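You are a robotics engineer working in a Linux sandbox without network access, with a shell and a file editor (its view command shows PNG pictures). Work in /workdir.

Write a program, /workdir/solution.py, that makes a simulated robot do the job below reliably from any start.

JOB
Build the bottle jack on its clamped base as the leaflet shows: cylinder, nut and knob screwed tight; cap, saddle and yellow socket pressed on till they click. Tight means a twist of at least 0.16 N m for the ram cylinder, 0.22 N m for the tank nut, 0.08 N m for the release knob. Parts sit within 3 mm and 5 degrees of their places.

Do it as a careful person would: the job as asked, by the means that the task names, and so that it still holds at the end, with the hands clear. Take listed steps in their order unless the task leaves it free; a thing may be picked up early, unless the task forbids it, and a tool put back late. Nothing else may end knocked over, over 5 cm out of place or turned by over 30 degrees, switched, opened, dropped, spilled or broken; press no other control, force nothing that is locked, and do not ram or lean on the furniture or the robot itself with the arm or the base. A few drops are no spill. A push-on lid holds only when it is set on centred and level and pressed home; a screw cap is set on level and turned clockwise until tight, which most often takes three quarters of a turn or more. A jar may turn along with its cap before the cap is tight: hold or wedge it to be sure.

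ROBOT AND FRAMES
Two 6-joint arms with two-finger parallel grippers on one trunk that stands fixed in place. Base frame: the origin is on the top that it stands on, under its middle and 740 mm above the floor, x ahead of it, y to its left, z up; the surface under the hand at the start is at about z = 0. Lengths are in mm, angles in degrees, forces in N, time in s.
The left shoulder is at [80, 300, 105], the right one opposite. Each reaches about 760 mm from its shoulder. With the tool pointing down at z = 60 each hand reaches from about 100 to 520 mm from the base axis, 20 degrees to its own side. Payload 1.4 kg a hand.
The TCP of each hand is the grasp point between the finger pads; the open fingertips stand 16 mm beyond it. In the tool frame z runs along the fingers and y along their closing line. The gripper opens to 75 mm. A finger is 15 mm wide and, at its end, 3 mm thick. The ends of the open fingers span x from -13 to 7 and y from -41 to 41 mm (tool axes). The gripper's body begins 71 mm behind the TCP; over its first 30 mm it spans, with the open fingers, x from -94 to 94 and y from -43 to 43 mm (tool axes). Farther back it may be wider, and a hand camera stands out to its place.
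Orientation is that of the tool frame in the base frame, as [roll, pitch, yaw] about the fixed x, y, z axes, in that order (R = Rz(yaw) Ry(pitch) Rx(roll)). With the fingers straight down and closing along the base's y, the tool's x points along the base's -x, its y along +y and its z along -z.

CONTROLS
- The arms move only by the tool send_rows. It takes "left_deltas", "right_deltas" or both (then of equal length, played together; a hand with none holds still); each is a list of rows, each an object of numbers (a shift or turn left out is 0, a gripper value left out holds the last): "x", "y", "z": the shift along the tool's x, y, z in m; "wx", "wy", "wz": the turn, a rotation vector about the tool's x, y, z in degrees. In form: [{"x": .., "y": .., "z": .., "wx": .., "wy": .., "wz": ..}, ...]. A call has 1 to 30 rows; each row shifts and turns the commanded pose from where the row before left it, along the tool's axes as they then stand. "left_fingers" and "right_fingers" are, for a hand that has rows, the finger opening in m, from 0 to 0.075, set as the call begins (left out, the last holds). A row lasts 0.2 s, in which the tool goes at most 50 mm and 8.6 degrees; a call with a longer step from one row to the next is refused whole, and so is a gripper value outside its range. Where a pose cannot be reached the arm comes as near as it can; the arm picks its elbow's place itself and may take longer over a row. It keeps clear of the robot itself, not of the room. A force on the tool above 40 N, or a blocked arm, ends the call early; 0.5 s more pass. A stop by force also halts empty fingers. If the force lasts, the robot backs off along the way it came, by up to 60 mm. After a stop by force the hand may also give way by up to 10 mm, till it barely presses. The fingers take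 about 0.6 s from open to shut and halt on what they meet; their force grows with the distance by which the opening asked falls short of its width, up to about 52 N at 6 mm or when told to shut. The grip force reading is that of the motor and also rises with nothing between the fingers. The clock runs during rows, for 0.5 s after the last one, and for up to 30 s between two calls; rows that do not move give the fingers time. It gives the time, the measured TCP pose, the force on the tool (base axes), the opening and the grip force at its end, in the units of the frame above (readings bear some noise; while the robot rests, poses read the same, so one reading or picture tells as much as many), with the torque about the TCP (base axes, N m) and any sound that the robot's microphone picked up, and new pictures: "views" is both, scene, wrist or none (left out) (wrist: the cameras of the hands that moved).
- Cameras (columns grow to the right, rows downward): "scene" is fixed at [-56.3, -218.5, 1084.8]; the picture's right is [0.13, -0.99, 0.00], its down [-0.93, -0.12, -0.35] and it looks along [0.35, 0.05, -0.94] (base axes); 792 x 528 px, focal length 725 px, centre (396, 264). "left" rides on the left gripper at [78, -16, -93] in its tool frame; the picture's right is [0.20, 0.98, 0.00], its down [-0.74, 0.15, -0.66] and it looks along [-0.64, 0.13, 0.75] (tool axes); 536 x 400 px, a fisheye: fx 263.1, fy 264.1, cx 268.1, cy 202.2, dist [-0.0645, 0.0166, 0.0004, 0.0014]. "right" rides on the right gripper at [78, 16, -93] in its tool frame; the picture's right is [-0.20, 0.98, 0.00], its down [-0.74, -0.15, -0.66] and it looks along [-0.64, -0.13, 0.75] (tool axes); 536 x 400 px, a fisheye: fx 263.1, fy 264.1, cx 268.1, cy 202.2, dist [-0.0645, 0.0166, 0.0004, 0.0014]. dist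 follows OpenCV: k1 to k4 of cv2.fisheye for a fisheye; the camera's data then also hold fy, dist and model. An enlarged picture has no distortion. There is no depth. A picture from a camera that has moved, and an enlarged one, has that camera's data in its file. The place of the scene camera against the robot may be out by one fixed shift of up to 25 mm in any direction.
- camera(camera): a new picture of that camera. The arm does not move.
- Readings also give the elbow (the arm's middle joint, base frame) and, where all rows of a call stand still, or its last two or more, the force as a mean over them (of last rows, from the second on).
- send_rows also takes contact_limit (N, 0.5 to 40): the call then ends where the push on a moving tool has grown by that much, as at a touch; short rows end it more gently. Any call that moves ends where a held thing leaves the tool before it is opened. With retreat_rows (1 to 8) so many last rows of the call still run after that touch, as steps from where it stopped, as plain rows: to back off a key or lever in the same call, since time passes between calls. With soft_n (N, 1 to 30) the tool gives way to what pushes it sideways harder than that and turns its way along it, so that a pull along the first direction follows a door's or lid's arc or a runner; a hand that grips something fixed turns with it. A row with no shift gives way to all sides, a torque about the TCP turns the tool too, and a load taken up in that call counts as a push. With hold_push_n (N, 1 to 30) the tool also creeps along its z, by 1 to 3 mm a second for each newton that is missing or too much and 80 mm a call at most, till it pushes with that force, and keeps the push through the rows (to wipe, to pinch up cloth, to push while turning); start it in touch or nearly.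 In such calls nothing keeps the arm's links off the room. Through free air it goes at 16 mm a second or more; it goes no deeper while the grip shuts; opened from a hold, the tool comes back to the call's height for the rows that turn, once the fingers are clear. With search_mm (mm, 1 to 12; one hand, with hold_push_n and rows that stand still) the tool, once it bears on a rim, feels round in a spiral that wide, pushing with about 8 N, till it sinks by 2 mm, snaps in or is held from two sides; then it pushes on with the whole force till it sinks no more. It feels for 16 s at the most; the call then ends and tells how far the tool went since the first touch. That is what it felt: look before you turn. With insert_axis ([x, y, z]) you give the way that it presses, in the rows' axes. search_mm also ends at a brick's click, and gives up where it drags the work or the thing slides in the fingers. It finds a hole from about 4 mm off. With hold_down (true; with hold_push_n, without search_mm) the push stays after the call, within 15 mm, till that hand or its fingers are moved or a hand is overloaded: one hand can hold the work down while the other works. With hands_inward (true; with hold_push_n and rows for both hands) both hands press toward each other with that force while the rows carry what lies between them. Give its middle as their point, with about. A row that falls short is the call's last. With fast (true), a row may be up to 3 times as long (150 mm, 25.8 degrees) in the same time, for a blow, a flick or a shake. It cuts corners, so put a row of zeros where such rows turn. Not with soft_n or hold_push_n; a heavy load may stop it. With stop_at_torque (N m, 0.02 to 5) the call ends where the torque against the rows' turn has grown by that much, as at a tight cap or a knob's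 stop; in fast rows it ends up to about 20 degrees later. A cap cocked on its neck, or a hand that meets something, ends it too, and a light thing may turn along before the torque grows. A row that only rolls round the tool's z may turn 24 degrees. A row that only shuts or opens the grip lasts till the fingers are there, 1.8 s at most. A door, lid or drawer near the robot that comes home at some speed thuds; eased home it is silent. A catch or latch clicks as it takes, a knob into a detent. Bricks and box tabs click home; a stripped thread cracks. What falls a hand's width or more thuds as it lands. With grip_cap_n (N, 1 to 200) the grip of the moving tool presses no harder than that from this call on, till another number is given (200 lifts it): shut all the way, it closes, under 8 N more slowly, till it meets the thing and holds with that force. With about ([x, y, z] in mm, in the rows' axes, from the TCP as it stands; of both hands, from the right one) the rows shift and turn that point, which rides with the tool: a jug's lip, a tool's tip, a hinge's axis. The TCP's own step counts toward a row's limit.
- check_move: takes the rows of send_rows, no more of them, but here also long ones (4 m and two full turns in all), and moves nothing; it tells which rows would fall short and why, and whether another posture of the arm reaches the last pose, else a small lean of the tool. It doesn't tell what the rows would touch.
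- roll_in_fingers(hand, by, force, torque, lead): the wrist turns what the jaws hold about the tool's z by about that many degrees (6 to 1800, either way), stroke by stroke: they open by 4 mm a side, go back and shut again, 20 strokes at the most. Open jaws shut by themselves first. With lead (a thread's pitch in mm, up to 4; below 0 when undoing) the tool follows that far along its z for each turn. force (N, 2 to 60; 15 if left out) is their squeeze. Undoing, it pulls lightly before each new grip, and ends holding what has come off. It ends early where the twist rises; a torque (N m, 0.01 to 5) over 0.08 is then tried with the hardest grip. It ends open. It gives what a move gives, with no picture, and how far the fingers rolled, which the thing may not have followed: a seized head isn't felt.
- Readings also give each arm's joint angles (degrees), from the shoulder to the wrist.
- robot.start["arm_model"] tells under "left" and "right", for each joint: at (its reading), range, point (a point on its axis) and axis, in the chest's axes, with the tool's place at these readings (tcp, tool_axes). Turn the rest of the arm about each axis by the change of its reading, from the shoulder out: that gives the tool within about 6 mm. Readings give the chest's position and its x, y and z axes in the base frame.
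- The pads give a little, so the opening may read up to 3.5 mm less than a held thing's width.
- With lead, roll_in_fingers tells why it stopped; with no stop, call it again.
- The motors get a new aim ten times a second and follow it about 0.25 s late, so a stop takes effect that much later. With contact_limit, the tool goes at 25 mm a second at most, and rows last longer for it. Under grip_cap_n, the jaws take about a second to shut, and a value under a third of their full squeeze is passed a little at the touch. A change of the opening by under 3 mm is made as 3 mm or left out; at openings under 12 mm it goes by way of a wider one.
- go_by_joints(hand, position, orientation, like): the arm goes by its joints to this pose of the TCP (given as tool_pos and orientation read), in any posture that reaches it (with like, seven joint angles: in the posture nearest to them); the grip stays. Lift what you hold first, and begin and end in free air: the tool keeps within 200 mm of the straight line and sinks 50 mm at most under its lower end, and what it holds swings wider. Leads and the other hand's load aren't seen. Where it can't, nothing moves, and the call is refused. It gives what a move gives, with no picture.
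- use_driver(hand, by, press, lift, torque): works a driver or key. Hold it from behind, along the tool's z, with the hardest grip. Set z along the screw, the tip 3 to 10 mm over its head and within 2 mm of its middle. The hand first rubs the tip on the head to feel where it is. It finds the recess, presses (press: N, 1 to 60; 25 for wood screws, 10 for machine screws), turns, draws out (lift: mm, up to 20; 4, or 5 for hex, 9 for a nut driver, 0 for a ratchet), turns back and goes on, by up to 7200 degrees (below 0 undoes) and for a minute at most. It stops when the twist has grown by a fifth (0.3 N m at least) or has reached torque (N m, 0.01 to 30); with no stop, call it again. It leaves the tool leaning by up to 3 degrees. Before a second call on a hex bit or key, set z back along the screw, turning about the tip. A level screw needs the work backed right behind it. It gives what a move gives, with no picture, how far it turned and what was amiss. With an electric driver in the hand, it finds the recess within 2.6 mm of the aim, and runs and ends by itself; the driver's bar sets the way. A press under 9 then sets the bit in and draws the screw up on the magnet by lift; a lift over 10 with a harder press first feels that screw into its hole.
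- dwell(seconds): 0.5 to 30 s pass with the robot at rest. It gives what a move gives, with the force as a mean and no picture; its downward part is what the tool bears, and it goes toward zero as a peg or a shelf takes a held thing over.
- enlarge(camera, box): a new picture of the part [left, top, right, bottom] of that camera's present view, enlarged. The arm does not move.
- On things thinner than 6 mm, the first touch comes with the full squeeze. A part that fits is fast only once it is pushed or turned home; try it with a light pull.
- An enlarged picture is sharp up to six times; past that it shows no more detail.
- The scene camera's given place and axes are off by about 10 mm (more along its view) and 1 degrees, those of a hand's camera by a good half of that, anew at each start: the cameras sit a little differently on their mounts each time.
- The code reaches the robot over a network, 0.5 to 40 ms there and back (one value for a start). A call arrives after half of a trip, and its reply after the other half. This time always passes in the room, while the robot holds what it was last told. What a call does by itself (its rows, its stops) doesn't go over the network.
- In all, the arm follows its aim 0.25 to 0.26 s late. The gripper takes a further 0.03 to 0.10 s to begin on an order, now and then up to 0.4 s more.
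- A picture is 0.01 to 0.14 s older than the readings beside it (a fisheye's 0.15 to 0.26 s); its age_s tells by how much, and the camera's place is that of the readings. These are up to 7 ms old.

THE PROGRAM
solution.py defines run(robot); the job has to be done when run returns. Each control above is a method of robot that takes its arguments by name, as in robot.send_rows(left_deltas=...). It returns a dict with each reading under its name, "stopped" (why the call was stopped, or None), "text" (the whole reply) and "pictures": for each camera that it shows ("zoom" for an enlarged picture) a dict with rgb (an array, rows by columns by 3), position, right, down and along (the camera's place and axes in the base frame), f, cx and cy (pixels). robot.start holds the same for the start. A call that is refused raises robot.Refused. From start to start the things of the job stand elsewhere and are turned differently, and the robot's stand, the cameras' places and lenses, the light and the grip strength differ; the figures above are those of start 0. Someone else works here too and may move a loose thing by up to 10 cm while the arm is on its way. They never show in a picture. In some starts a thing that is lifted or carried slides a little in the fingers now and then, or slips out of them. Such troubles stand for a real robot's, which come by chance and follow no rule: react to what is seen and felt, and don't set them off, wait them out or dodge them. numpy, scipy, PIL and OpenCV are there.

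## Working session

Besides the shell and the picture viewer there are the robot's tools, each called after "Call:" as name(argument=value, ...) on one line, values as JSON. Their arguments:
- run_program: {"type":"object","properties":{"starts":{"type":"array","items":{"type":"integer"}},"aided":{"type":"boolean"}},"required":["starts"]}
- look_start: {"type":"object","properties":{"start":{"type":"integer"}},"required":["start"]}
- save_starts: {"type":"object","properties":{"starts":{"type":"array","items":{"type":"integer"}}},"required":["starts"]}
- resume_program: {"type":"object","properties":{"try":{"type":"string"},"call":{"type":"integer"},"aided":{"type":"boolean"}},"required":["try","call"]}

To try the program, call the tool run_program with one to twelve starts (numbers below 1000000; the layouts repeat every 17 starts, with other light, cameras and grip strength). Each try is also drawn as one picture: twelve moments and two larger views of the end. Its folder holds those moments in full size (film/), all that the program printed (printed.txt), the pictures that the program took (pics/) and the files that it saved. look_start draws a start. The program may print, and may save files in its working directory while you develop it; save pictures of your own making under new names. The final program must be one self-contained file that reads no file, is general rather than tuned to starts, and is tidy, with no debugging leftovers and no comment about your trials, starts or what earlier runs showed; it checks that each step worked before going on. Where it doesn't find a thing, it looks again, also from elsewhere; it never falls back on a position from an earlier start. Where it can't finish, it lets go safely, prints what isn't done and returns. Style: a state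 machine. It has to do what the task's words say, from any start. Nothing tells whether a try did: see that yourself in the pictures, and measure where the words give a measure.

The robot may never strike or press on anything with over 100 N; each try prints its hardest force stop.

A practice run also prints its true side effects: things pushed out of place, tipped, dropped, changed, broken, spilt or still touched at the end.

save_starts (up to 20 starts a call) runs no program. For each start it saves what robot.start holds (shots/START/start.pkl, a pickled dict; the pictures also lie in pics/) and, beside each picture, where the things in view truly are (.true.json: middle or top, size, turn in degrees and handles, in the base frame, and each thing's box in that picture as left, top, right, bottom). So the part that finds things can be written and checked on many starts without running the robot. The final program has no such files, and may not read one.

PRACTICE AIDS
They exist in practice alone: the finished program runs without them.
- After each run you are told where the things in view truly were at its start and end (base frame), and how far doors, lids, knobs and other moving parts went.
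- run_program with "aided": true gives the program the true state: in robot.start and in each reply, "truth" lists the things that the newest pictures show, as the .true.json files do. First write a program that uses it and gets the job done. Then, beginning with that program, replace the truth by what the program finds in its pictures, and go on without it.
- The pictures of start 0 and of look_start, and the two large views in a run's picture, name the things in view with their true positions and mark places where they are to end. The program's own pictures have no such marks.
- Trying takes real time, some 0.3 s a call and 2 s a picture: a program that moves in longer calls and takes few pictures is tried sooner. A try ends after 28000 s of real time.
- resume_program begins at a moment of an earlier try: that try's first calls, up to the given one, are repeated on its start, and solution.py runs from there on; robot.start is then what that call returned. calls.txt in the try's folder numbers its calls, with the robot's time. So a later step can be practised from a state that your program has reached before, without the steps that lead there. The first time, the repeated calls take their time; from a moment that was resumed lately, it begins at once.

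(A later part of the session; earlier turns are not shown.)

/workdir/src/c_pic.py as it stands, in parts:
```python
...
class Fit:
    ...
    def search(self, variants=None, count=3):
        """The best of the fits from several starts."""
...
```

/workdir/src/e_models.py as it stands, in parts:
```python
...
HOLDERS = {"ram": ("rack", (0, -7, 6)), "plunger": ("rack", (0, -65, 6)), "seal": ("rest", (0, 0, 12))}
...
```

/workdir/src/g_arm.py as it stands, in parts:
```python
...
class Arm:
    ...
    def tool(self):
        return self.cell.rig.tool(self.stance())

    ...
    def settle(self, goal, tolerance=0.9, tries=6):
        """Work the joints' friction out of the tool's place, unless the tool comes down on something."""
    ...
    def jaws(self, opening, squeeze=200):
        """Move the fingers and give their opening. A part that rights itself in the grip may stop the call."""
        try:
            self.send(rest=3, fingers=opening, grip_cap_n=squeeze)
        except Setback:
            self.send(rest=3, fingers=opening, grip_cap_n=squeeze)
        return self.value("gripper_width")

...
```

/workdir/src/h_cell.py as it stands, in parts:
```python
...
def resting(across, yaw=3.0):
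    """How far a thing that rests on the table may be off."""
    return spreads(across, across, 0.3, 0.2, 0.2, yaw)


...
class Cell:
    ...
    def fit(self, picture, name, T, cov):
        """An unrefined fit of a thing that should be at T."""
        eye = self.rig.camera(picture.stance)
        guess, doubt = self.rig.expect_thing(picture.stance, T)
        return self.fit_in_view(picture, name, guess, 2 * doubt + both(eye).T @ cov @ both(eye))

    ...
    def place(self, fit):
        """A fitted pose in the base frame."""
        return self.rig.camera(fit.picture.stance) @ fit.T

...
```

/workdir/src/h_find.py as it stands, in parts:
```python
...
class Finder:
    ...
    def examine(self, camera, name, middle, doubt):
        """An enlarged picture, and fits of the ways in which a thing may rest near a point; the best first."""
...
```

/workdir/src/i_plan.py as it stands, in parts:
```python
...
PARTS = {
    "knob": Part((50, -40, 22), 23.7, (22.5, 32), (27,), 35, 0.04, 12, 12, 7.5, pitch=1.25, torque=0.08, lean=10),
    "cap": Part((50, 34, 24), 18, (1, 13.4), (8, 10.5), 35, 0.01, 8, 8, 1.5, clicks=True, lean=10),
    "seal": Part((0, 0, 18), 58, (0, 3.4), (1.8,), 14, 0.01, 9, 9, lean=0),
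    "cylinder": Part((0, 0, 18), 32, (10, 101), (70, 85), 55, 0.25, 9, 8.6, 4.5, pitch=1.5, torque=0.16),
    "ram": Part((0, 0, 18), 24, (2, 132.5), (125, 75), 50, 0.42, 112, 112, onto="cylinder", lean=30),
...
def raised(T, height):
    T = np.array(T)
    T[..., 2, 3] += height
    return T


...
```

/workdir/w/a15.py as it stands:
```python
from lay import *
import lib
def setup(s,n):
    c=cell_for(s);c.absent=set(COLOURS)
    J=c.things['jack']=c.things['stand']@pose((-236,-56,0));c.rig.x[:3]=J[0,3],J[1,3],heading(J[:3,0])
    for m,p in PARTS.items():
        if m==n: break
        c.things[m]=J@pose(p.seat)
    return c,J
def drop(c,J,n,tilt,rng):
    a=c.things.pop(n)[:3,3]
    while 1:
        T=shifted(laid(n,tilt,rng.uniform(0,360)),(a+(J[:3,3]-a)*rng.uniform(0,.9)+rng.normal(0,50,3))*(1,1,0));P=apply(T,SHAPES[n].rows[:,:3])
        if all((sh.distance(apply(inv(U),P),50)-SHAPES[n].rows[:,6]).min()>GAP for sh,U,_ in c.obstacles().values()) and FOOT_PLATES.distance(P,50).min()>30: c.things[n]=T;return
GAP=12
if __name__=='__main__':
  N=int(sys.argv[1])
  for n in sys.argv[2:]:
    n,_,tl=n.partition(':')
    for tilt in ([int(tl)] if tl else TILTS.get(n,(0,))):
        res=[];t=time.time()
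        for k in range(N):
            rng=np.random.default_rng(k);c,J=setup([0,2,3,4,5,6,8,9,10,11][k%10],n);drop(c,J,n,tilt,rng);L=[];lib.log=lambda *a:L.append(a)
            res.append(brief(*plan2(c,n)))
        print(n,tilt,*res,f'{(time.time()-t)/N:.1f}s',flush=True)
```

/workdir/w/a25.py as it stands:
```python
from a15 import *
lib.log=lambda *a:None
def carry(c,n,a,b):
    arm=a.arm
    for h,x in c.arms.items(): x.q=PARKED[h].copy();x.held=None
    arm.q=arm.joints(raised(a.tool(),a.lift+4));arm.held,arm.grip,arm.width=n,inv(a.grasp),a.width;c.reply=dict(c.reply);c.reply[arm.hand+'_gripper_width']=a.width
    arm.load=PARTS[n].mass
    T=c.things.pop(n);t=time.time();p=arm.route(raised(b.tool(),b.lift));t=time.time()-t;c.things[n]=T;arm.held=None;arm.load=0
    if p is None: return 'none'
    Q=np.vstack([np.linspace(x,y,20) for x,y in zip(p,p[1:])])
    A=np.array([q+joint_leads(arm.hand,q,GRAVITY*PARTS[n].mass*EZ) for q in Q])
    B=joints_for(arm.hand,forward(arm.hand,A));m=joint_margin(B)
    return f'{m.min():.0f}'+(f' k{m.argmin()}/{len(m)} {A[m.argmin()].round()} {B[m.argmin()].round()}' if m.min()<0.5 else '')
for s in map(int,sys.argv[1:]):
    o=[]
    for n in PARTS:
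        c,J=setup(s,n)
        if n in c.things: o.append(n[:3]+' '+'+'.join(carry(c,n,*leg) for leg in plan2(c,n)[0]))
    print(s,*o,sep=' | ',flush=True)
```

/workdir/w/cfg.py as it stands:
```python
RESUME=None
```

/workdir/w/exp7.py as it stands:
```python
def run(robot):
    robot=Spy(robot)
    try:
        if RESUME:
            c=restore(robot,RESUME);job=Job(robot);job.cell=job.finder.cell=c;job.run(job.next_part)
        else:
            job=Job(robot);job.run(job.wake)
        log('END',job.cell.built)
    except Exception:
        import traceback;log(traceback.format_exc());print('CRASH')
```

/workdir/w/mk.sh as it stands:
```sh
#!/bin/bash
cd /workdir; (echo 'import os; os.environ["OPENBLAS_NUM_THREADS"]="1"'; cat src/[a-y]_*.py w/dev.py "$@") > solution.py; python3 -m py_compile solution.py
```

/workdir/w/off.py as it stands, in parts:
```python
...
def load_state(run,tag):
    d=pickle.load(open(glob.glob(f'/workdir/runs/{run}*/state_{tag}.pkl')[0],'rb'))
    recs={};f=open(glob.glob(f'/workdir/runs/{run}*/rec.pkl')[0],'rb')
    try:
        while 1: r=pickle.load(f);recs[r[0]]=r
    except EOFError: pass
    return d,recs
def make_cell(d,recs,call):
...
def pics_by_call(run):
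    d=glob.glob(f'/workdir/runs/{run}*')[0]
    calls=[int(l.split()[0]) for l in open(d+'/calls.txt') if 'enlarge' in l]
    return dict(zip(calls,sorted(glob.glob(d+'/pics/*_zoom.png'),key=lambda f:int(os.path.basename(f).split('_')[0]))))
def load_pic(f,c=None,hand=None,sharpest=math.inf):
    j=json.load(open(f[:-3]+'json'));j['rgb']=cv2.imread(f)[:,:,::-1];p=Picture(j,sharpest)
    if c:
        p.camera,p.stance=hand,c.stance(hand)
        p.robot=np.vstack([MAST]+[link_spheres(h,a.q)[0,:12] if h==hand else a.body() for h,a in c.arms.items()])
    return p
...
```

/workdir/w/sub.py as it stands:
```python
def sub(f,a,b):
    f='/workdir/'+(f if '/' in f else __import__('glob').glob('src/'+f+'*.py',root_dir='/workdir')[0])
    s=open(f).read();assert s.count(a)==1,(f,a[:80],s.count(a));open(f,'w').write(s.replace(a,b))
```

```bash
cd /workdir; sed -n '/^class Finder/,$p' src/h_find.py
```

```text
class Finder:
    def __init__(self, cell):
        self.cell = cell
        self.empty_holders = collections.Counter()
        self.hints, self.last_seen, self.refuted = {}, {}, []

    def is_refuted(self, name, T):
        """Whether a closer look has already shown that a thing is not at this place."""
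        return any(other == name and norm(apply(T, SHAPES[name].middle) - middle) < 20 for other, middle in self.refuted)

    def uncovered(self, picture):
        """The pixels that show neither the robot nor a known thing."""
        uv = np.stack(np.meshgrid(*[np.arange(2, n, 4) for n in picture.size]), -1)
        covered = self.cell.cover(picture)(FAR * picture.ray(uv).reshape(-1, 3)).reshape(uv.shape[:2])
        return cv2.resize(cv2.dilate(covered.astype(np.uint8), np.ones((3, 3))), tuple(picture.size)) == 0

    def seeds(self, picture, name, free):
        """The middles of patches on the table that have a thing's colour and about its size."""
        shape, eye = SHAPES[name], self.cell.rig.camera(picture.stance)
        mask, middles = (picture.colours[COLOURS[name]] > 0.5) & free, []
        for u, v, w, h, area in cv2.connectedComponentsWithStats(mask.astype(np.uint8))[2][1:]:
            if area < 16 or picture.colours["green"][max(v - 4, 0):v + h + 4, max(u - 4, 0):u + w + 4].mean() < 0.1:
                continue
            middle = on_level(eye[:3, 3], apply(eye, picture.ray((u + w / 2, v + h / 2))), shape.middle[2])
            extent = picture.f * shape.radius / max(apply(inv(eye), middle)[2], 30)
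            if in_reach(middle)[0] and 0.4 < math.hypot(w, h) / extent < 5 and area > 0.07 * extent ** 2:
                middles.append(middle)
        return middles[:12]

    def silhouettes(self, picture, name, middle, doubt):
        """The poses of a thing near a point, each with how well its silhouette fits; the best first."""
        cell, shape = self.cell, SHAPES[name]
        eye = cell.rig.camera(picture.stance)
        poses = [shifted(T, on_level(eye[:3, 3], middle, apply(T, shape.middle)[2]) * (1, 1, 0)) for T in rest_poses(name)]
        fit = cell.fit(picture, name, poses[0], resting(doubt, 0.2))
        return [(score, levelled(name, eye @ T, eye[:3, 3])) for score, T in fit.colour_starts([inv(eye) @ T for T in poses])]

    def examine(self, camera, name, middle, doubt):
        """An enlarged picture, and fits of the ways in which a thing may rest near a point; the best first."""
        cell, shape, fits = self.cell, SHAPES[name], []
        picture = cell.shoot(camera, around(middle, 1.1 * shape.radius + 2 * doubt))
        starts, tried, eye = self.silhouettes(picture, name, middle, doubt), [], cell.rig.camera(picture.stance)
        starts = [T for score, T in starts if score > max(starts[0][0] - 0.2, 0.25)]
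        if starts[4:]:
            by_edges = cell.fit(picture, name, starts[0], resting(2, 0.2)).edge_starts([inv(eye) @ T for T in starts], 2)
            starts[1:1] = [eye @ T for _, T in by_edges]
        for T in starts:
            if len(tried) < 5 and all(norm(twist_between(T, U)[3:]) > 20 for U in tried):
                tried.append(T)
                fits.append(cell.fit(picture, name, T, resting(2 + shape.radius / 15, 8)).search(count=1))
        fits.sort(key=lambda fit: -fit.merit() - 0.06 * (cell.place(fit)[2, 2] > 0.9))
        for fit in fits[:1]:  # dev
            log("examine", camera, name, cell.place(fit)[:3, 3], [(round(f.score, 2), round(f.fill, 2), round(f.share, 2), round(angle_between(cell.place(f)[:3, 2], EZ))) for f in fits])  # dev
            keep(picture, name + "_x", fit)  # dev
        return picture, fits

    @staticmethod
    def convincing(name, fit):
        needed = {"jack": 1.0, "ram": 0.95, "plunger": 0.95, "cylinder": 1.0}.get(name, 1.15)
        sharp = fit.good() if name in (*PARTS, "jack") else fit.score > 0.54
        return sharp and fit.share > (0.8 if name in PARTS else 0.5) and fit.score + fit.fill > needed

    def scan(self, picture, names):
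        """Put on record those of these things that a picture shows."""
        cell, free = self.cell, self.uncovered(picture)
        for name in names:
            if name == "leaflet":
                self.find_leaflet(picture, free)
            elif not self.find_on_holder(picture, name) and (name not in HOLDERS or self.empty_holders[name] > 1):
                self.find_on_table(picture, name, free)
            if name in cell.things:
                log("found", name, cell.things[name][:3, 3], heading(cell.things[name][:3, 0]))  # dev
                free = self.uncovered(picture)

    def find_leaflet(self, picture, free):
        """Try the leaflet's rim at every place between jack and wall; no table may show within it."""
        cell, shape, jack, options = self.cell, SHAPES["leaflet"], self.cell.rig.jack(), []
        view, rim = inv(cell.rig.camera(picture.stance)) @ jack, shape.rows[::7]
        places = np.array([(x, y, 0) for x in range(-520, 521, 8) for y in range(140, 340, 8)])
        shrink = int(np.clip(6 * picture.f / norm(apply(view, (0, 240, 130))), 2, 8))
        maps, table = picture.direction_maps(shrink), picture.colours["green"] * free
        for turn in range(-15, 16, 3):
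            X, inner = (apply(view, apply(spin(turn), points) + places[:, None])
                        for points in (rim[:, :3], 0.9 * rim[:, :3] + 0.1 * rim[:, :3].mean(0)))
            seen = picture.contains(picture.project(X), 9)
            uv, within = (np.clip(picture.project(Y), 0, picture.size - 10).astype(int) for Y in (X, inner))
            seen &= free[uv[..., 1], uv[..., 0]]
            support = maps[picture.map_cells(uv, picture.edge_normals(X, rim[:, 3:6] @ (view @ spin(turn))[:3, :3].T), shrink)]
            scores = (seen * (support - 0.04 - 0.5 * table[within[..., 1], within[..., 0]])).mean(1)
            options.append((scores.max(), jack @ pose(places[scores.argmax()]) @ spin(turn)))
        fits = [cell.fit(picture, "leaflet", T, resting(8, 2)).refine((8, 6, 4, 2.5, 1.5, 1))
                for _, T in sorted(options, key=lambda option: -option[0])[:4]]
        best = max(fits, key=lambda fit: fit.score * fit.share)
        log("leaflet", best.score, best.share, max(o[0] for o in options), cell.place(best)[:3, 3])  # dev
        keep(picture, "leaflet", best)  # dev
        if best.score > 0.6 and best.share > (0.18 if best.score > 0.85 else 0.5):
            T = cell.place(best)
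            cell.things["leaflet"] = pose(on_level(cell.eye(picture.camera), T[:3, 3], 0)) @ spin(heading(T[:3, 0]))

    def find_on_holder(self, picture, name):
        cell, (holder, place) = self.cell, HOLDERS.get(name, (None, None))
        if holder not in cell.things:
            return False
        T = cell.things[holder] @ pose(place)
        fit = cell.fit(picture, name, T, resting(3))
        fit.samples(fit.guess)
        if fit.share < 0.5 or self.is_refuted(name, T):
            return False
        seen = cell.sight(picture.camera, name, T, resting(3))
        if seen is None:
            self.empty_holders[name] += 1
        else:
            cell.things[name] = pose(on_level(cell.eye(picture.camera), seen[:3, 3], T[2, 3]), T[:3, :3])
        return seen is not None

    def find_on_table(self, picture, name, free):
        cell, shape = self.cell, SHAPES[name]
        options = [self.silhouettes(picture, name, seed, shape.radius / 3)[0] for seed in self.seeds(picture, name, free)]
        options = [(score, T) for score, T in options if not self.is_refuted(name, T)]
        least = 0.4 if COLOURS[name] == "steel" else 0.5
        for score, T in sorted(options, key=lambda option: -option[0])[:2]:
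            if score < least:
                break
            _, fits = self.examine(picture.camera, name, apply(T, shape.middle), 2 + shape.radius / 10)
            if not fits or not in_reach(cell.place(fits[0])[:3, 3])[0]:
                continue
            T, worth = levelled(name, cell.place(fits[0]), cell.eye(picture.camera)), fits[0].score + fits[0].fill
            if not self.convincing(name, fits[0]):
                if worth > self.hints.get(name, [0.78])[0] and name in PARTS:
                    self.hints[name] = worth, T
            else:
                cell.things[name] = T
                if name == "jack":
                    cell.rig.x[:3] = cell.rig.mean[:3] = T[0, 3], T[1, 3], heading(T[:3, 0])
                    cell.learn_from(fits[0])
                return True
        return False

    def sought(self):
        """What to look for; nothing else can be placed before the jack."""
        return self.cell.missing() if "jack" in self.cell.things else ["jack"]

    def search(self, centre, span, looks):
        """Look around a point, with the scene camera and then from place to place, till what is sought is found."""
        cell, eyes, self.hints = self.cell, [], {}
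        wanted = 1 / (1 + (np.linalg.norm(TABLE_GRID - centre, axis=1) / span) ** 4)
        for k in range(looks):
            for shape, T, _ in cell.obstacles().values():
                if shape in (SHAPES["leaflet"], WALL):
                    wanted *= ~shape.hides(apply(inv(T), TABLE_GRID), apply(inv(T), 100 * EZ), 25)
            target = TABLE_GRID[((cdist(TABLE_GRID, TABLE_GRID) < 170) @ wanted * np.sqrt(wanted)).argmax()]
            if k == 0:
                picture = cell.shoot("scene", around(centre, 1.8 * span) * (1, 1, 0.25))
            else:
                camera = cell.look_at(target, (380, 470, 560), (12, 30, 45), shun=eyes[-3:])
                picture = cell.shoot(camera, None if camera in HANDS else around(target, 220))
                eyes.append(cell.eye(camera))
            keep_wide(cell, picture)  # dev
            self.recheck(picture)
            names = self.sought()
            self.empty_holders.update(names * (k > 3))
            self.scan(picture, names)
            X = apply(inv(cell.rig.camera(picture.stance)), TABLE_GRID)
            seen = picture.contains(picture.project(X), 25) & ~cell.cover(picture)(X)
            wanted *= 1 - 0.9 * seen * ramp(picture.f / np.maximum(X[:, 2], 1), 0.3, 0.6)
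            wanted *= 1 - 0.5 * (k > 0) * (np.linalg.norm(TABLE_GRID - target, axis=1) < 170)
            for name in [name for name in self.hints if name not in cell.things and k > 1]:
                cell.things[name] = self.hints.pop(name)[1]
                self.locate(name)
            if all(name in cell.things for name in names):
                return True
        return False

    def strike(self, name):
        """Take a thing off the record, so that it is sought anew."""
        if name in self.cell.things:
            self.last_seen[name] = self.cell.things.pop(name)

    def recheck(self, picture):
        """Strike the loose things that a picture shows to be gone."""
        cell = self.cell
        for name in [name for name in cell.things if name not in ("jack", "leaflet", *HOLDERS, *cell.built)]:
            fit = cell.fit(picture, name, cell.things[name], resting(5))
            fit.samples(fit.guess)
            if fit.share > 0.9 and fit.extent > 6 and fit.in_sight() > 0.9 and fit.colour_starts([fit.guess])[0][0] < 0.2:
                log("gone", name)  # dev
                for gone in [name] + [part for part in HOLDERS if HOLDERS[part][0] == name and part not in cell.built]:
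                    self.strike(gone)

    def judge(self, name, T, pictures):
        """How well a pose explains several pictures, and that pose refined on them."""
        cell, merits = self.cell, []
        level = is_level(name, T)
        for k, picture in enumerate(pictures * (1 if level else 2)):
            turn = 12 if k < len(pictures) else 3
            fit = cell.fit(picture, name, T, resting(2.5, 5) if level else spreads(2, 2, 2, turn, turn, turn)).search(count=1)
            merits.append(fit.merit() + 0.3 * bore_shown(name, fit) if fit.share > 0.15 else 0.5)
            if fit.good() or not level:
                T = levelled(name, cell.place(fit), cell.rig.camera(picture.stance)[:3, 3]) if level else cell.place(fit)
        handicap = 0.0 if level and T[2, 2] > 0.99 else 0.05 if level else 0.1
        in_holder = handicap == 0 and T[2, 3] > 3
        sunken = ramp(apply(T, SHAPES[name].rows[:, :3])[:, 2].min(), -4, -12)
        return np.mean(merits[-len(pictures):]) - handicap + 0.1 * in_holder - 0.3 * sunken, T

    def leaning_poses(self, name, pictures, middles):
        """Poses of any tilt that fit a thing's silhouettes, at the point where its sight lines meet."""
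        cell, shape = self.cell, SHAPES[name]
        eyes = [cell.rig.camera(picture.stance) for picture in pictures]
        across = [np.eye(3) - np.outer(*[unit(middle - eye[:3, 3])] * 2) * 0.999 for eye, middle in zip(eyes, middles)]
        middle = np.linalg.solve(sum(across), sum(A @ m for A, m in zip(across, middles)))
        turns = [rot(EZ * turn) @ rot(EY * tilt) @ rot(EZ * roll) for tilt in range(0, 91 if name in EITHER_WAY else 181, 18)
                 for turn in np.linspace(0, 360, 1 + int(19 * math.sin(math.radians(tilt))), endpoint=False)
                 for roll in {"socket": range(0, 360, 30), "nut": (0, 20, 40)}.get(name, (0,))]
        poses = [pose(middle - R @ shape.heart, R) for R in turns]
        scores = np.zeros(len(poses))
        for picture, eye in zip(pictures, eyes):
            fit = cell.fit(picture, name, poses[0], resting(1))
            scores += [sum(score for score, _ in fit.colour_starts([U]) + 2 * fit.edge_starts([U], 1)) for U in inv(eye) @ poses]
        return [poses[k] for k in np.argsort(-scores)[:10]]

    def locate(self, name):
        """Settle a thing's pose on close views from different sides; False if it is not there."""
        cell, shape = self.cell, SHAPES[name]
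        ranked, pictures, middles, eyes = [(0, cell.things[name])], [], [], []
        for k in range(4):
            middle = apply(ranked[0][1], shape.middle)
            camera = cell.look_at(middle, np.array([170, 230, 300, 400]) + shape.radius, (32, 45, 57), name, eyes)
            if camera == "scene" and any(picture.camera == camera for picture in pictures):
                break
            picture, fits = self.examine(camera, name, middle, 13)
            pictures.append(picture)
            eyes.append(cell.eye(camera))
            middles.append(apply(cell.place(fits[0]), shape.heart) if fits else middle)
            poses = [T for _, T in ranked[:5]] + [cell.place(fit) for fit in fits]
            ranked = sorted((self.judge(name, T, pictures) for T in poses), key=lambda r: -r[0])
            if k > 0 and fits and ranked[0][0] < (0.75 if name in HOLDERS else 1.0):
                ranked += [self.judge(name, T, pictures) for T in self.leaning_poses(name, pictures[-2:], middles[-2:])]
                ranked.sort(key=lambda r: -r[0])
            ranked = [r for i, r in enumerate(ranked) if all(differ(name, r[1], T) for _, T in ranked[:i])]
            log("locate", name, camera, [(round(float(m), 2), T[:3, 3].round().tolist(), round(angle_between(T[:3, 2], EZ))) for m, T in ranked[:4]])  # dev
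            keep(picture, name + "_loc", cell.fit(picture, name, ranked[0][1], resting(1)))  # dev
            lead = ranked[0][0] - (ranked[1][0] if ranked[1:] else 0)
            if k > 0 and (ranked[0][0] < 0.35 or ranked[0][0] > 0.6 and lead > 0.045):
                break
        self.strike(name)
        if ranked[0][0] > 0.55:
            cell.things[name] = ranked[0][1]
        else:
            self.refuted.append((name, apply(self.last_seen[name], shape.middle)))
            self.empty_holders[name] += 2
        return name in cell.things
```

```bash
cd /workdir/w; python3 - <<'E'
from sub import sub
sub('h_f','''            picture, fits = self.examine(camera, name, middle, 13)
            pictures.append(picture)
''','''            picture, fits = self.examine(camera, name, middle, 13)
            by_edges = cell.fit(picture, name, ranked[0][1], resting(10))
            if name in HOLDERS and by_edges.search().score > 0.6:
                fits.append(by_edges)
            pictures.append(picture)
''')
E
python3 - <<'E'
from off import *
run='034_start164';d,recs=load_state(run,'seal');pics=pics_by_call(run)
for k in (296,298):
    c=make_cell(d,recs,k);pic=load_pic(pics[k],c,'right');t=time.time()
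    f=c.fit(pic,'seal',c.things['seal'],resting(10)).search();print(f.score,c.place(f)[:3,3],time.time()-t)
print(c.things['rest'][:3,3])
E
./lg 034_start164 0 120 | grep -E "found|rest|seal" | cut -c1-160; ./lg 034_start156 660 705 | cut -c1-150 | grep -vE "^[0-9]+ > r 3 [0-9]"
```

```text
0.8962557794138352 [ 317.71 -397.19   12.63] 0.11128997802734375
0.8730406577575132 [ 319.73 -396.63   13.5 ] 0.0837717056274414
[ 328.62 -410.5     0.  ]
6 found jack [387.61 -16.01 0.] -89.84
46 found leaflet [619.38 -272.4 0.] -96.06
47 found rack [411.11 154.48 0.] -95.28
48 examine scene rest [447.72 -242.04 -0.1] [(0.43, 0.7, 1.0, 0), (0.4, 0.46, 1.0, 0), (0.16, 0.58, 1.0, 0), (0.16, 0.56, 1.0, 0), (0.14, 0.55, 1.0, 0)]
49 found stand [443.33 -244.19 0.] -89.22
50 found ram [404. 155.06 6.] -95.28
51 found plunger [346.22 160.5 6.] -95.28
52 found tank [171.09 152.73 0.] -0.01
53 found socket [494.57 19.98 0.] -51.0
54 found nut [220.25 67.23 0.] 53.57
55 found cylinder [220.82 -60.16 0.] -0.09
56 found saddle [343.97 -213.89 0.] -0.15
57 found cap [282.13 -48.37 0.] 0.01
58 found knob [351.7 -281.78 0.] -0.22
64 examine left rest [321.65 -398.78 7.75] [(0.69, 0.89, 1.0, 1), (0.33, 0.66, 1.0, 0), (0.22, 0.68, 1.0, 0), (0.16, 0.66, 1.0, 0)]
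64 found rest [329.53 -409.97 0.] 83.63
65 sight left seal 0.82 0.18 1.0 [-6.25 8.77 6.7 -0.76 -0.34 -0.3] 0.49
65 found seal [330.42 -411.33 12.] 83.63
660 jack left 0.72 0.5 [-0.51 0.1 0.03 -0.01 -0.09 -0.09]
661 sight left tank 0.73 0.18 0.85 [0.91 -0.97 -0.25 -0.01 -0.14 -0.04] 0.49
661 CHECK tank [0.91 -0.97 -0.25 -0.01 -0.14 -0.04]
661 STATE next_part tank
661 SNAPSHOT nut 661
661 STATE locate nut
663 > l 20 1070.6 [-237.8 216.2 104.4] tilt [18. 19.6] F [1.8 -0.1 0.9] L [-1. -1.5 -1.6] Tz 0.02 w 65.5 0.1
664 examine left nut [621.41 145.33 -1.01] [(0.8, 0.81, 1.0, 0), (0.54, 0.79, 1.0, 0), (0.53, 0.79, 1.0, 0), (0.23, 0.77, 1.0, 115), (0.21, 0.76, 1.0,
664 locate nut left [(1.28, [621.0, 145.0, 0.0], 0), (0.64, [606.0, 155.0, 30.0], 115), (0.64, [606.0, 136.0, 29.0], 115)]
665 > l 11 1074.2 [-157.3 195.8 92.2] tilt [-24.6 27.1] F [2.8 -1.7 1.2] L [-0.1 -0.8 2.5] Tz -0.02 w 65.5 0.1
666 examine left nut [621.51 146.27 -0.87] [(0.75, 0.86, 1.0, 0), (0.51, 0.83, 1.0, 0), (0.49, 0.84, 1.0, 0), (0.25, 0.69, 1.0, 115), (0.18, 0.75, 1.0
666 locate nut left [(1.27, [621.0, 145.0, 0.0], 0), (0.49, [606.0, 155.0, 30.0], 115), (0.48, [606.0, 136.0, 29.0], 115), (0.38, [609.0, 126.0, 29.0]
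666 STATE plan nut
666 PLAN nut -5.92 [('left', 50, np.float64(26.0), [374.0, -54.0, 122.0], 0, np.int64(105))] False
666 STATE take nut
667 > l 3 cap=200 fingers=0.066 1077.0 [-157.3 195.8 92.1] tilt [-24.6 27.1] F [1.4 -0.8 0.4] L [-0.1 -0.5 1.8] Tz 0.0 w 65.5 0.0
668 > l 30 1083.5 [-227.7 239. 56.7] tilt [41. 15.6] F [0.2 -0.2 0.6] L [-0.9 -1.6 -5.2] Tz -0.03 w 65.5 0.1
669 sight left nut 0.61 0.89 1.0 [-0.36 -0.14 -1.12 -0.17 -0.21 0.39] 0.97
670 > l 4 1085.0 [-227.8 237. 43.8] tilt [41. 15.6] F [4.3 0.1 0.2] L [0.1 -0.7 2.8] Tz 0.0 w 65.5 0.0
671 > l 4 1086.3 [-227.7 237.8 48.8] tilt [41. 15.7] F [-3.2 0. -1.1] L [0.2 -0. 4.1] Tz 0.02 w 65.5 0.0
672 > l 5 1087.9 [-215.5 243.3 39.3] tilt [40.8 16.3] F [-2. 0.3 0.7] L [1.2 -1.3 -1.1] Tz -0.01 w 65.5 0.0
673 sight left nut 0.58 0.83 0.94 [-0.41 0.5 0.24 -0.04 -0.01 -0.95] 0.93
674 > l 8 1090.2 [-202.2 246.8 26.2] tilt [41.1 15.4] F [-7.1 0.9 -0.2] L [1.9 -1.3 -0.6] Tz -0.03 w 65.5 0.1
675 > l 3 1091.3 [-199.9 248.8 25.6] tilt [41.2 15.4] F [-0.9 0.7 -0.2] L [1.9 -1.1 -1.3] Tz -0.01 w 65.5 0.0
676 > l 3 cap=45 fingers=0.0 1092.8 [-200. 248.9 23.7] tilt [41.1 15.4] F [-1.1 0.1 0.1] L [1.8 -1.2 0.6] Tz -0.01 w 54.8 44.1
677 > l 3 cap=200 fingers=0.06 1094.2 [-199.8 248.9 23.9] tilt [41.1 15.4] F [-2.8 0.4 -0.3] L [-0. 0.2 -0.2] Tz 0.01 w 59.8 0.0
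678 > l 3 1095.3 [-199.7 249.9 26.2] tilt [41.2 15.5] F [-1.5 -0.1 -0.1] L [-1.1 0.1 -1.1] Tz 0.02 w 59.8 0.0
679 > l 3 1096.5 [-199.6 248.3 22.] tilt [41.2 15.3] F [2.9 0.5 0.2] L [-0.5 0.5 2.3] Tz -0.05 w 59.8 0.1
680 > l 3 1097.6 [-199.7 247.7 23.] tilt [41.2 15.1] F [-2. 0.2 -1.5] L [0.6 0.3 4.7] Tz 0.0 w 59.8 0.0
681 > l 3 1098.7 [-199.5 249.8 31.5] tilt [41.2 15.5] F [-5.7 0. -0.8] L [-0.4 0.2 -1.5] Tz -0.02 w 59.8 0.1
682 > l 4 1100.1 [-199.4 249.7 26.3] tilt [41.2 15.3] F [2.8 0.1 1.] L [-1.3 0.5 -2.4] Tz 0.01 w 59.8 0.1
683 > l 3 1101.2 [-199.7 248.6 22.9] tilt [41.2 15.3] F [2.5 -0.5 0.3] L [-1.1 0.5 0.1] Tz -0.03 w 59.8 0.1
684 > l 3 cap=45 fingers=0.0 1102.6 [-199.6 248.6 22.8] tilt [41.2 15.3] F [-2.9 0.3 -0.1] L [-1.2 0.5 0.2] Tz 0.02 w 54.8 44.6
685 > l 3 cap=200 fingers=0.06 1103.7 [-199.6 248.7 22.9] tilt [41.2 15.3] F [1.2 -0.2 -0.] L [-0. 0.1 -0.1] Tz 0.0 w 59.8 0.1
686 > l 3 1104.8 [-199.8 248.4 22.9] tilt [41.1 15.2] F [-1.4 -0. -0.6] L [0.3 0.1 1.4] Tz 0.01 w 59.8 0.1
687 > l 3 1106.0 [-199.9 248.2 23.] tilt [41.1 15.2] F [0. 0.2 -1.] L [0.7 -0.1 2.8] Tz -0.01 w 59.8 0.1
688 > l 3 1107.1 [-199.7 249.3 27.1] tilt [41.1 15.4] F [-4.1 -0.2 -0.8] L [0. -0.3 0.1] Tz 0.0 w 59.8 0.0
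689 > l 3 1108.3 [-199.8 248.5 24.] tilt [41.1 15.2] F [3.2 -0. 0.9] L [0.2 -0.6 0.5] Tz -0.01 w 59.8 0.1
690 > l 3 cap=45 fingers=0.0 1109.6 [-199.8 248.4 24.] tilt [41.1 15.2] F [-2.2 -0.1 0.] L [0.3 -0.7 0.5] Tz 0.0 w 54.8 44.7
691 > l 3 cap=200 fingers=0.06 1110.8 [-199.8 248.5 23.9] tilt [41.1 15.2] F [0.6 -0.2 -0.] L [-0.1 -0. 0.1] Tz 0.01 w 59.8 0.0
692 > l 3 1111.9 [-199.6 249.4 26.4] tilt [41.2 15.3] F [-4.1 0.5 -0.6] L [-0.9 0.6 -0.9] Tz 0.01 w 59.8 0.1
693 > l 3 1113.0 [-199.6 248.6 24.6] tilt [41.2 15.1] F [4.2 -0.4 0.1] L [-1.2 0.3 -0.1] Tz 0.0 w 59.8 0.1
694 > l 3 cap=45 fingers=0.0 1114.6 [-199.7 248.5 24.5] tilt [41.1 15.2] F [-2.4 0.1 0.1] L [-1.1 0.3 0.] Tz -0.04 w 54.8 42.9
695 > l 3 cap=200 fingers=0.06 1115.9 [-199.7 248.5 24.5] tilt [41.1 15.2] F [-0.2 -0.3 0.] L [-0. -0. -0.] Tz -0.01 w 59.8 0.1
696 > l 3 1117.1 [-199.7 248.3 24.7] tilt [41.2 15.1] F [2.2 0.1 -0.5] L [0.3 0.5 1.3] Tz -0.01 w 59.8 0.1
697 > l 3 1118.2 [-200. 247. 23.7] tilt [41.1 14.9] F [2.3 -0.4 -0.5] L [1.7 0.2 3.7] Tz 0.0 w 59.8 0.0
698 > l 3 1119.4 [-199.8 248.9 29.4] tilt [41.1 15.3] F [-4.2 0.4 -0.6] L [1.4 0.6 0.2] Tz 0.02 w 59.8 0.0
699 > l 3 1120.5 [-199.6 249.3 29.1] tilt [41.2 15.3] F [1.4 -0.1 0.6] L [0.5 0.4 -2.8] Tz 0.0 w 59.8 0.1
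700 > l 3 1121.7 [-200. 248. 23.9] tilt [41.1 15.2] F [4.5 -0.2 0.6] L [1. 0.1 -0.7] Tz -0.01 w 59.8 0.0
701 > l 3 1122.8 [-200. 248. 23.9] tilt [41.1 15.2] F [0.3 0.1 -0.5] L [1.5 -0.2 1.4] Tz 0.0 w 59.8 0.0
701 SETBACK take the fingers did not close on the nut
701 STATE recover nut
702 > r 0 seconds=1 1124.3 [413.5 -202.7 335.4] tilt [32.6 24.3] F [0.2 0.2 -0.] L [-1.1 -0.2 -0.7] Tz -0.05 w 34.4 0.1
703 > l 3 cap=200 fingers=0.06 1125.5 [-200. 248. 23.9] tilt [41.1 15.2] F [0.5 0.2 0.1] L [1.5 -0.2 1.4] Tz -0.03 w 59.8 0.1
704 > l 7 1127.4 [-199.9 246.7 56.2] tilt [41.1 15.1] F [0.5 0.6 -1.1] L [2. 0.2 3.4] Tz -0.03 w 59.8 0.0
704 STATE locate nut
```

```bash
cd /workdir/w; python3 - <<'E'
from sub import sub
sub('k_w','''    part = PARTS[name]
    for _ in range(4):
        width = arm.jaws(0, part.squeeze)
''','''    start = arm.tool()
    for rise in (2, 3.5, 5, 6):
        width = arm.jaws(0, PARTS[name].squeeze)
''')
sub('k_w','arm.settle(raised(arm.tool(), 1.5), 0.6)','arm.settle(raised(start, rise))')
E
(OPENBLAS_NUM_THREADS=1 python3 a25.py 1 4 5 10 &  OPENBLAS_NUM_THREADS=1 python3 a25.py 3 6 7 8; wait) 2>&1 | tr -s ' '; cd ..; w/mk.sh w/cfg.py w/exp7.py
```

```text
1 | kno 23 | cap 1 | sea 8 | cyl 22 | ram 10 | tan 4 | nut 14 | sad 20 | plu 2 | soc 5
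3 | kno 21 | cap 12 | sea 6 | cyl 9 | ram 15 | tan 10 | nut 3 | sad 13 | plu 23 | soc 18
4 | kno 14 | cap 5 | sea 1 | cyl 6 | ram 10 | tan 15 | nut 4 | sad 16 | plu 15 | soc 9
6 | kno 21 | cap 9 | sea 5 | cyl 25 | ram 27 | tan 30 | nut 8 | sad 10 | plu 18 | soc 17
5 | kno 6 | cap 13 | sea 10 | cyl 7 | ram 25 | tan 10 | nut 5 | sad 11 | plu 10 | soc 0 k0/40 [-77. 59. -58. -4. -21. -84.] [-77. 59. -58. -4. -21. -84.]
7 | kno 25 | cap 19 | sea 1 | cyl 24 | ram 10 | tan 15 | nut 14 | sad 16 | plu 24 | soc 7
10 | kno 30 | cap 18 | sea 8 | cyl 7 | ram 11 | tan 15 | nut 3+9 | sad 13 | plu 27 | soc 14
8 | kno 21 | cap 8 | sea 8 | cyl 5 | ram 23 | tan 9 | nut 4 | sad 15 | plu 13 | soc 12
```

```bash
cd /workdir; w/mk.sh w/cfg.py w/exp7.py; grep -c "carry_over\|within_limits" solution.py; python3 -m pyflakes solution.py | grep -i undefined; cat w/cfg.py
```

```text
7
RESUME=None
python3.13: No module named pyflakes
```

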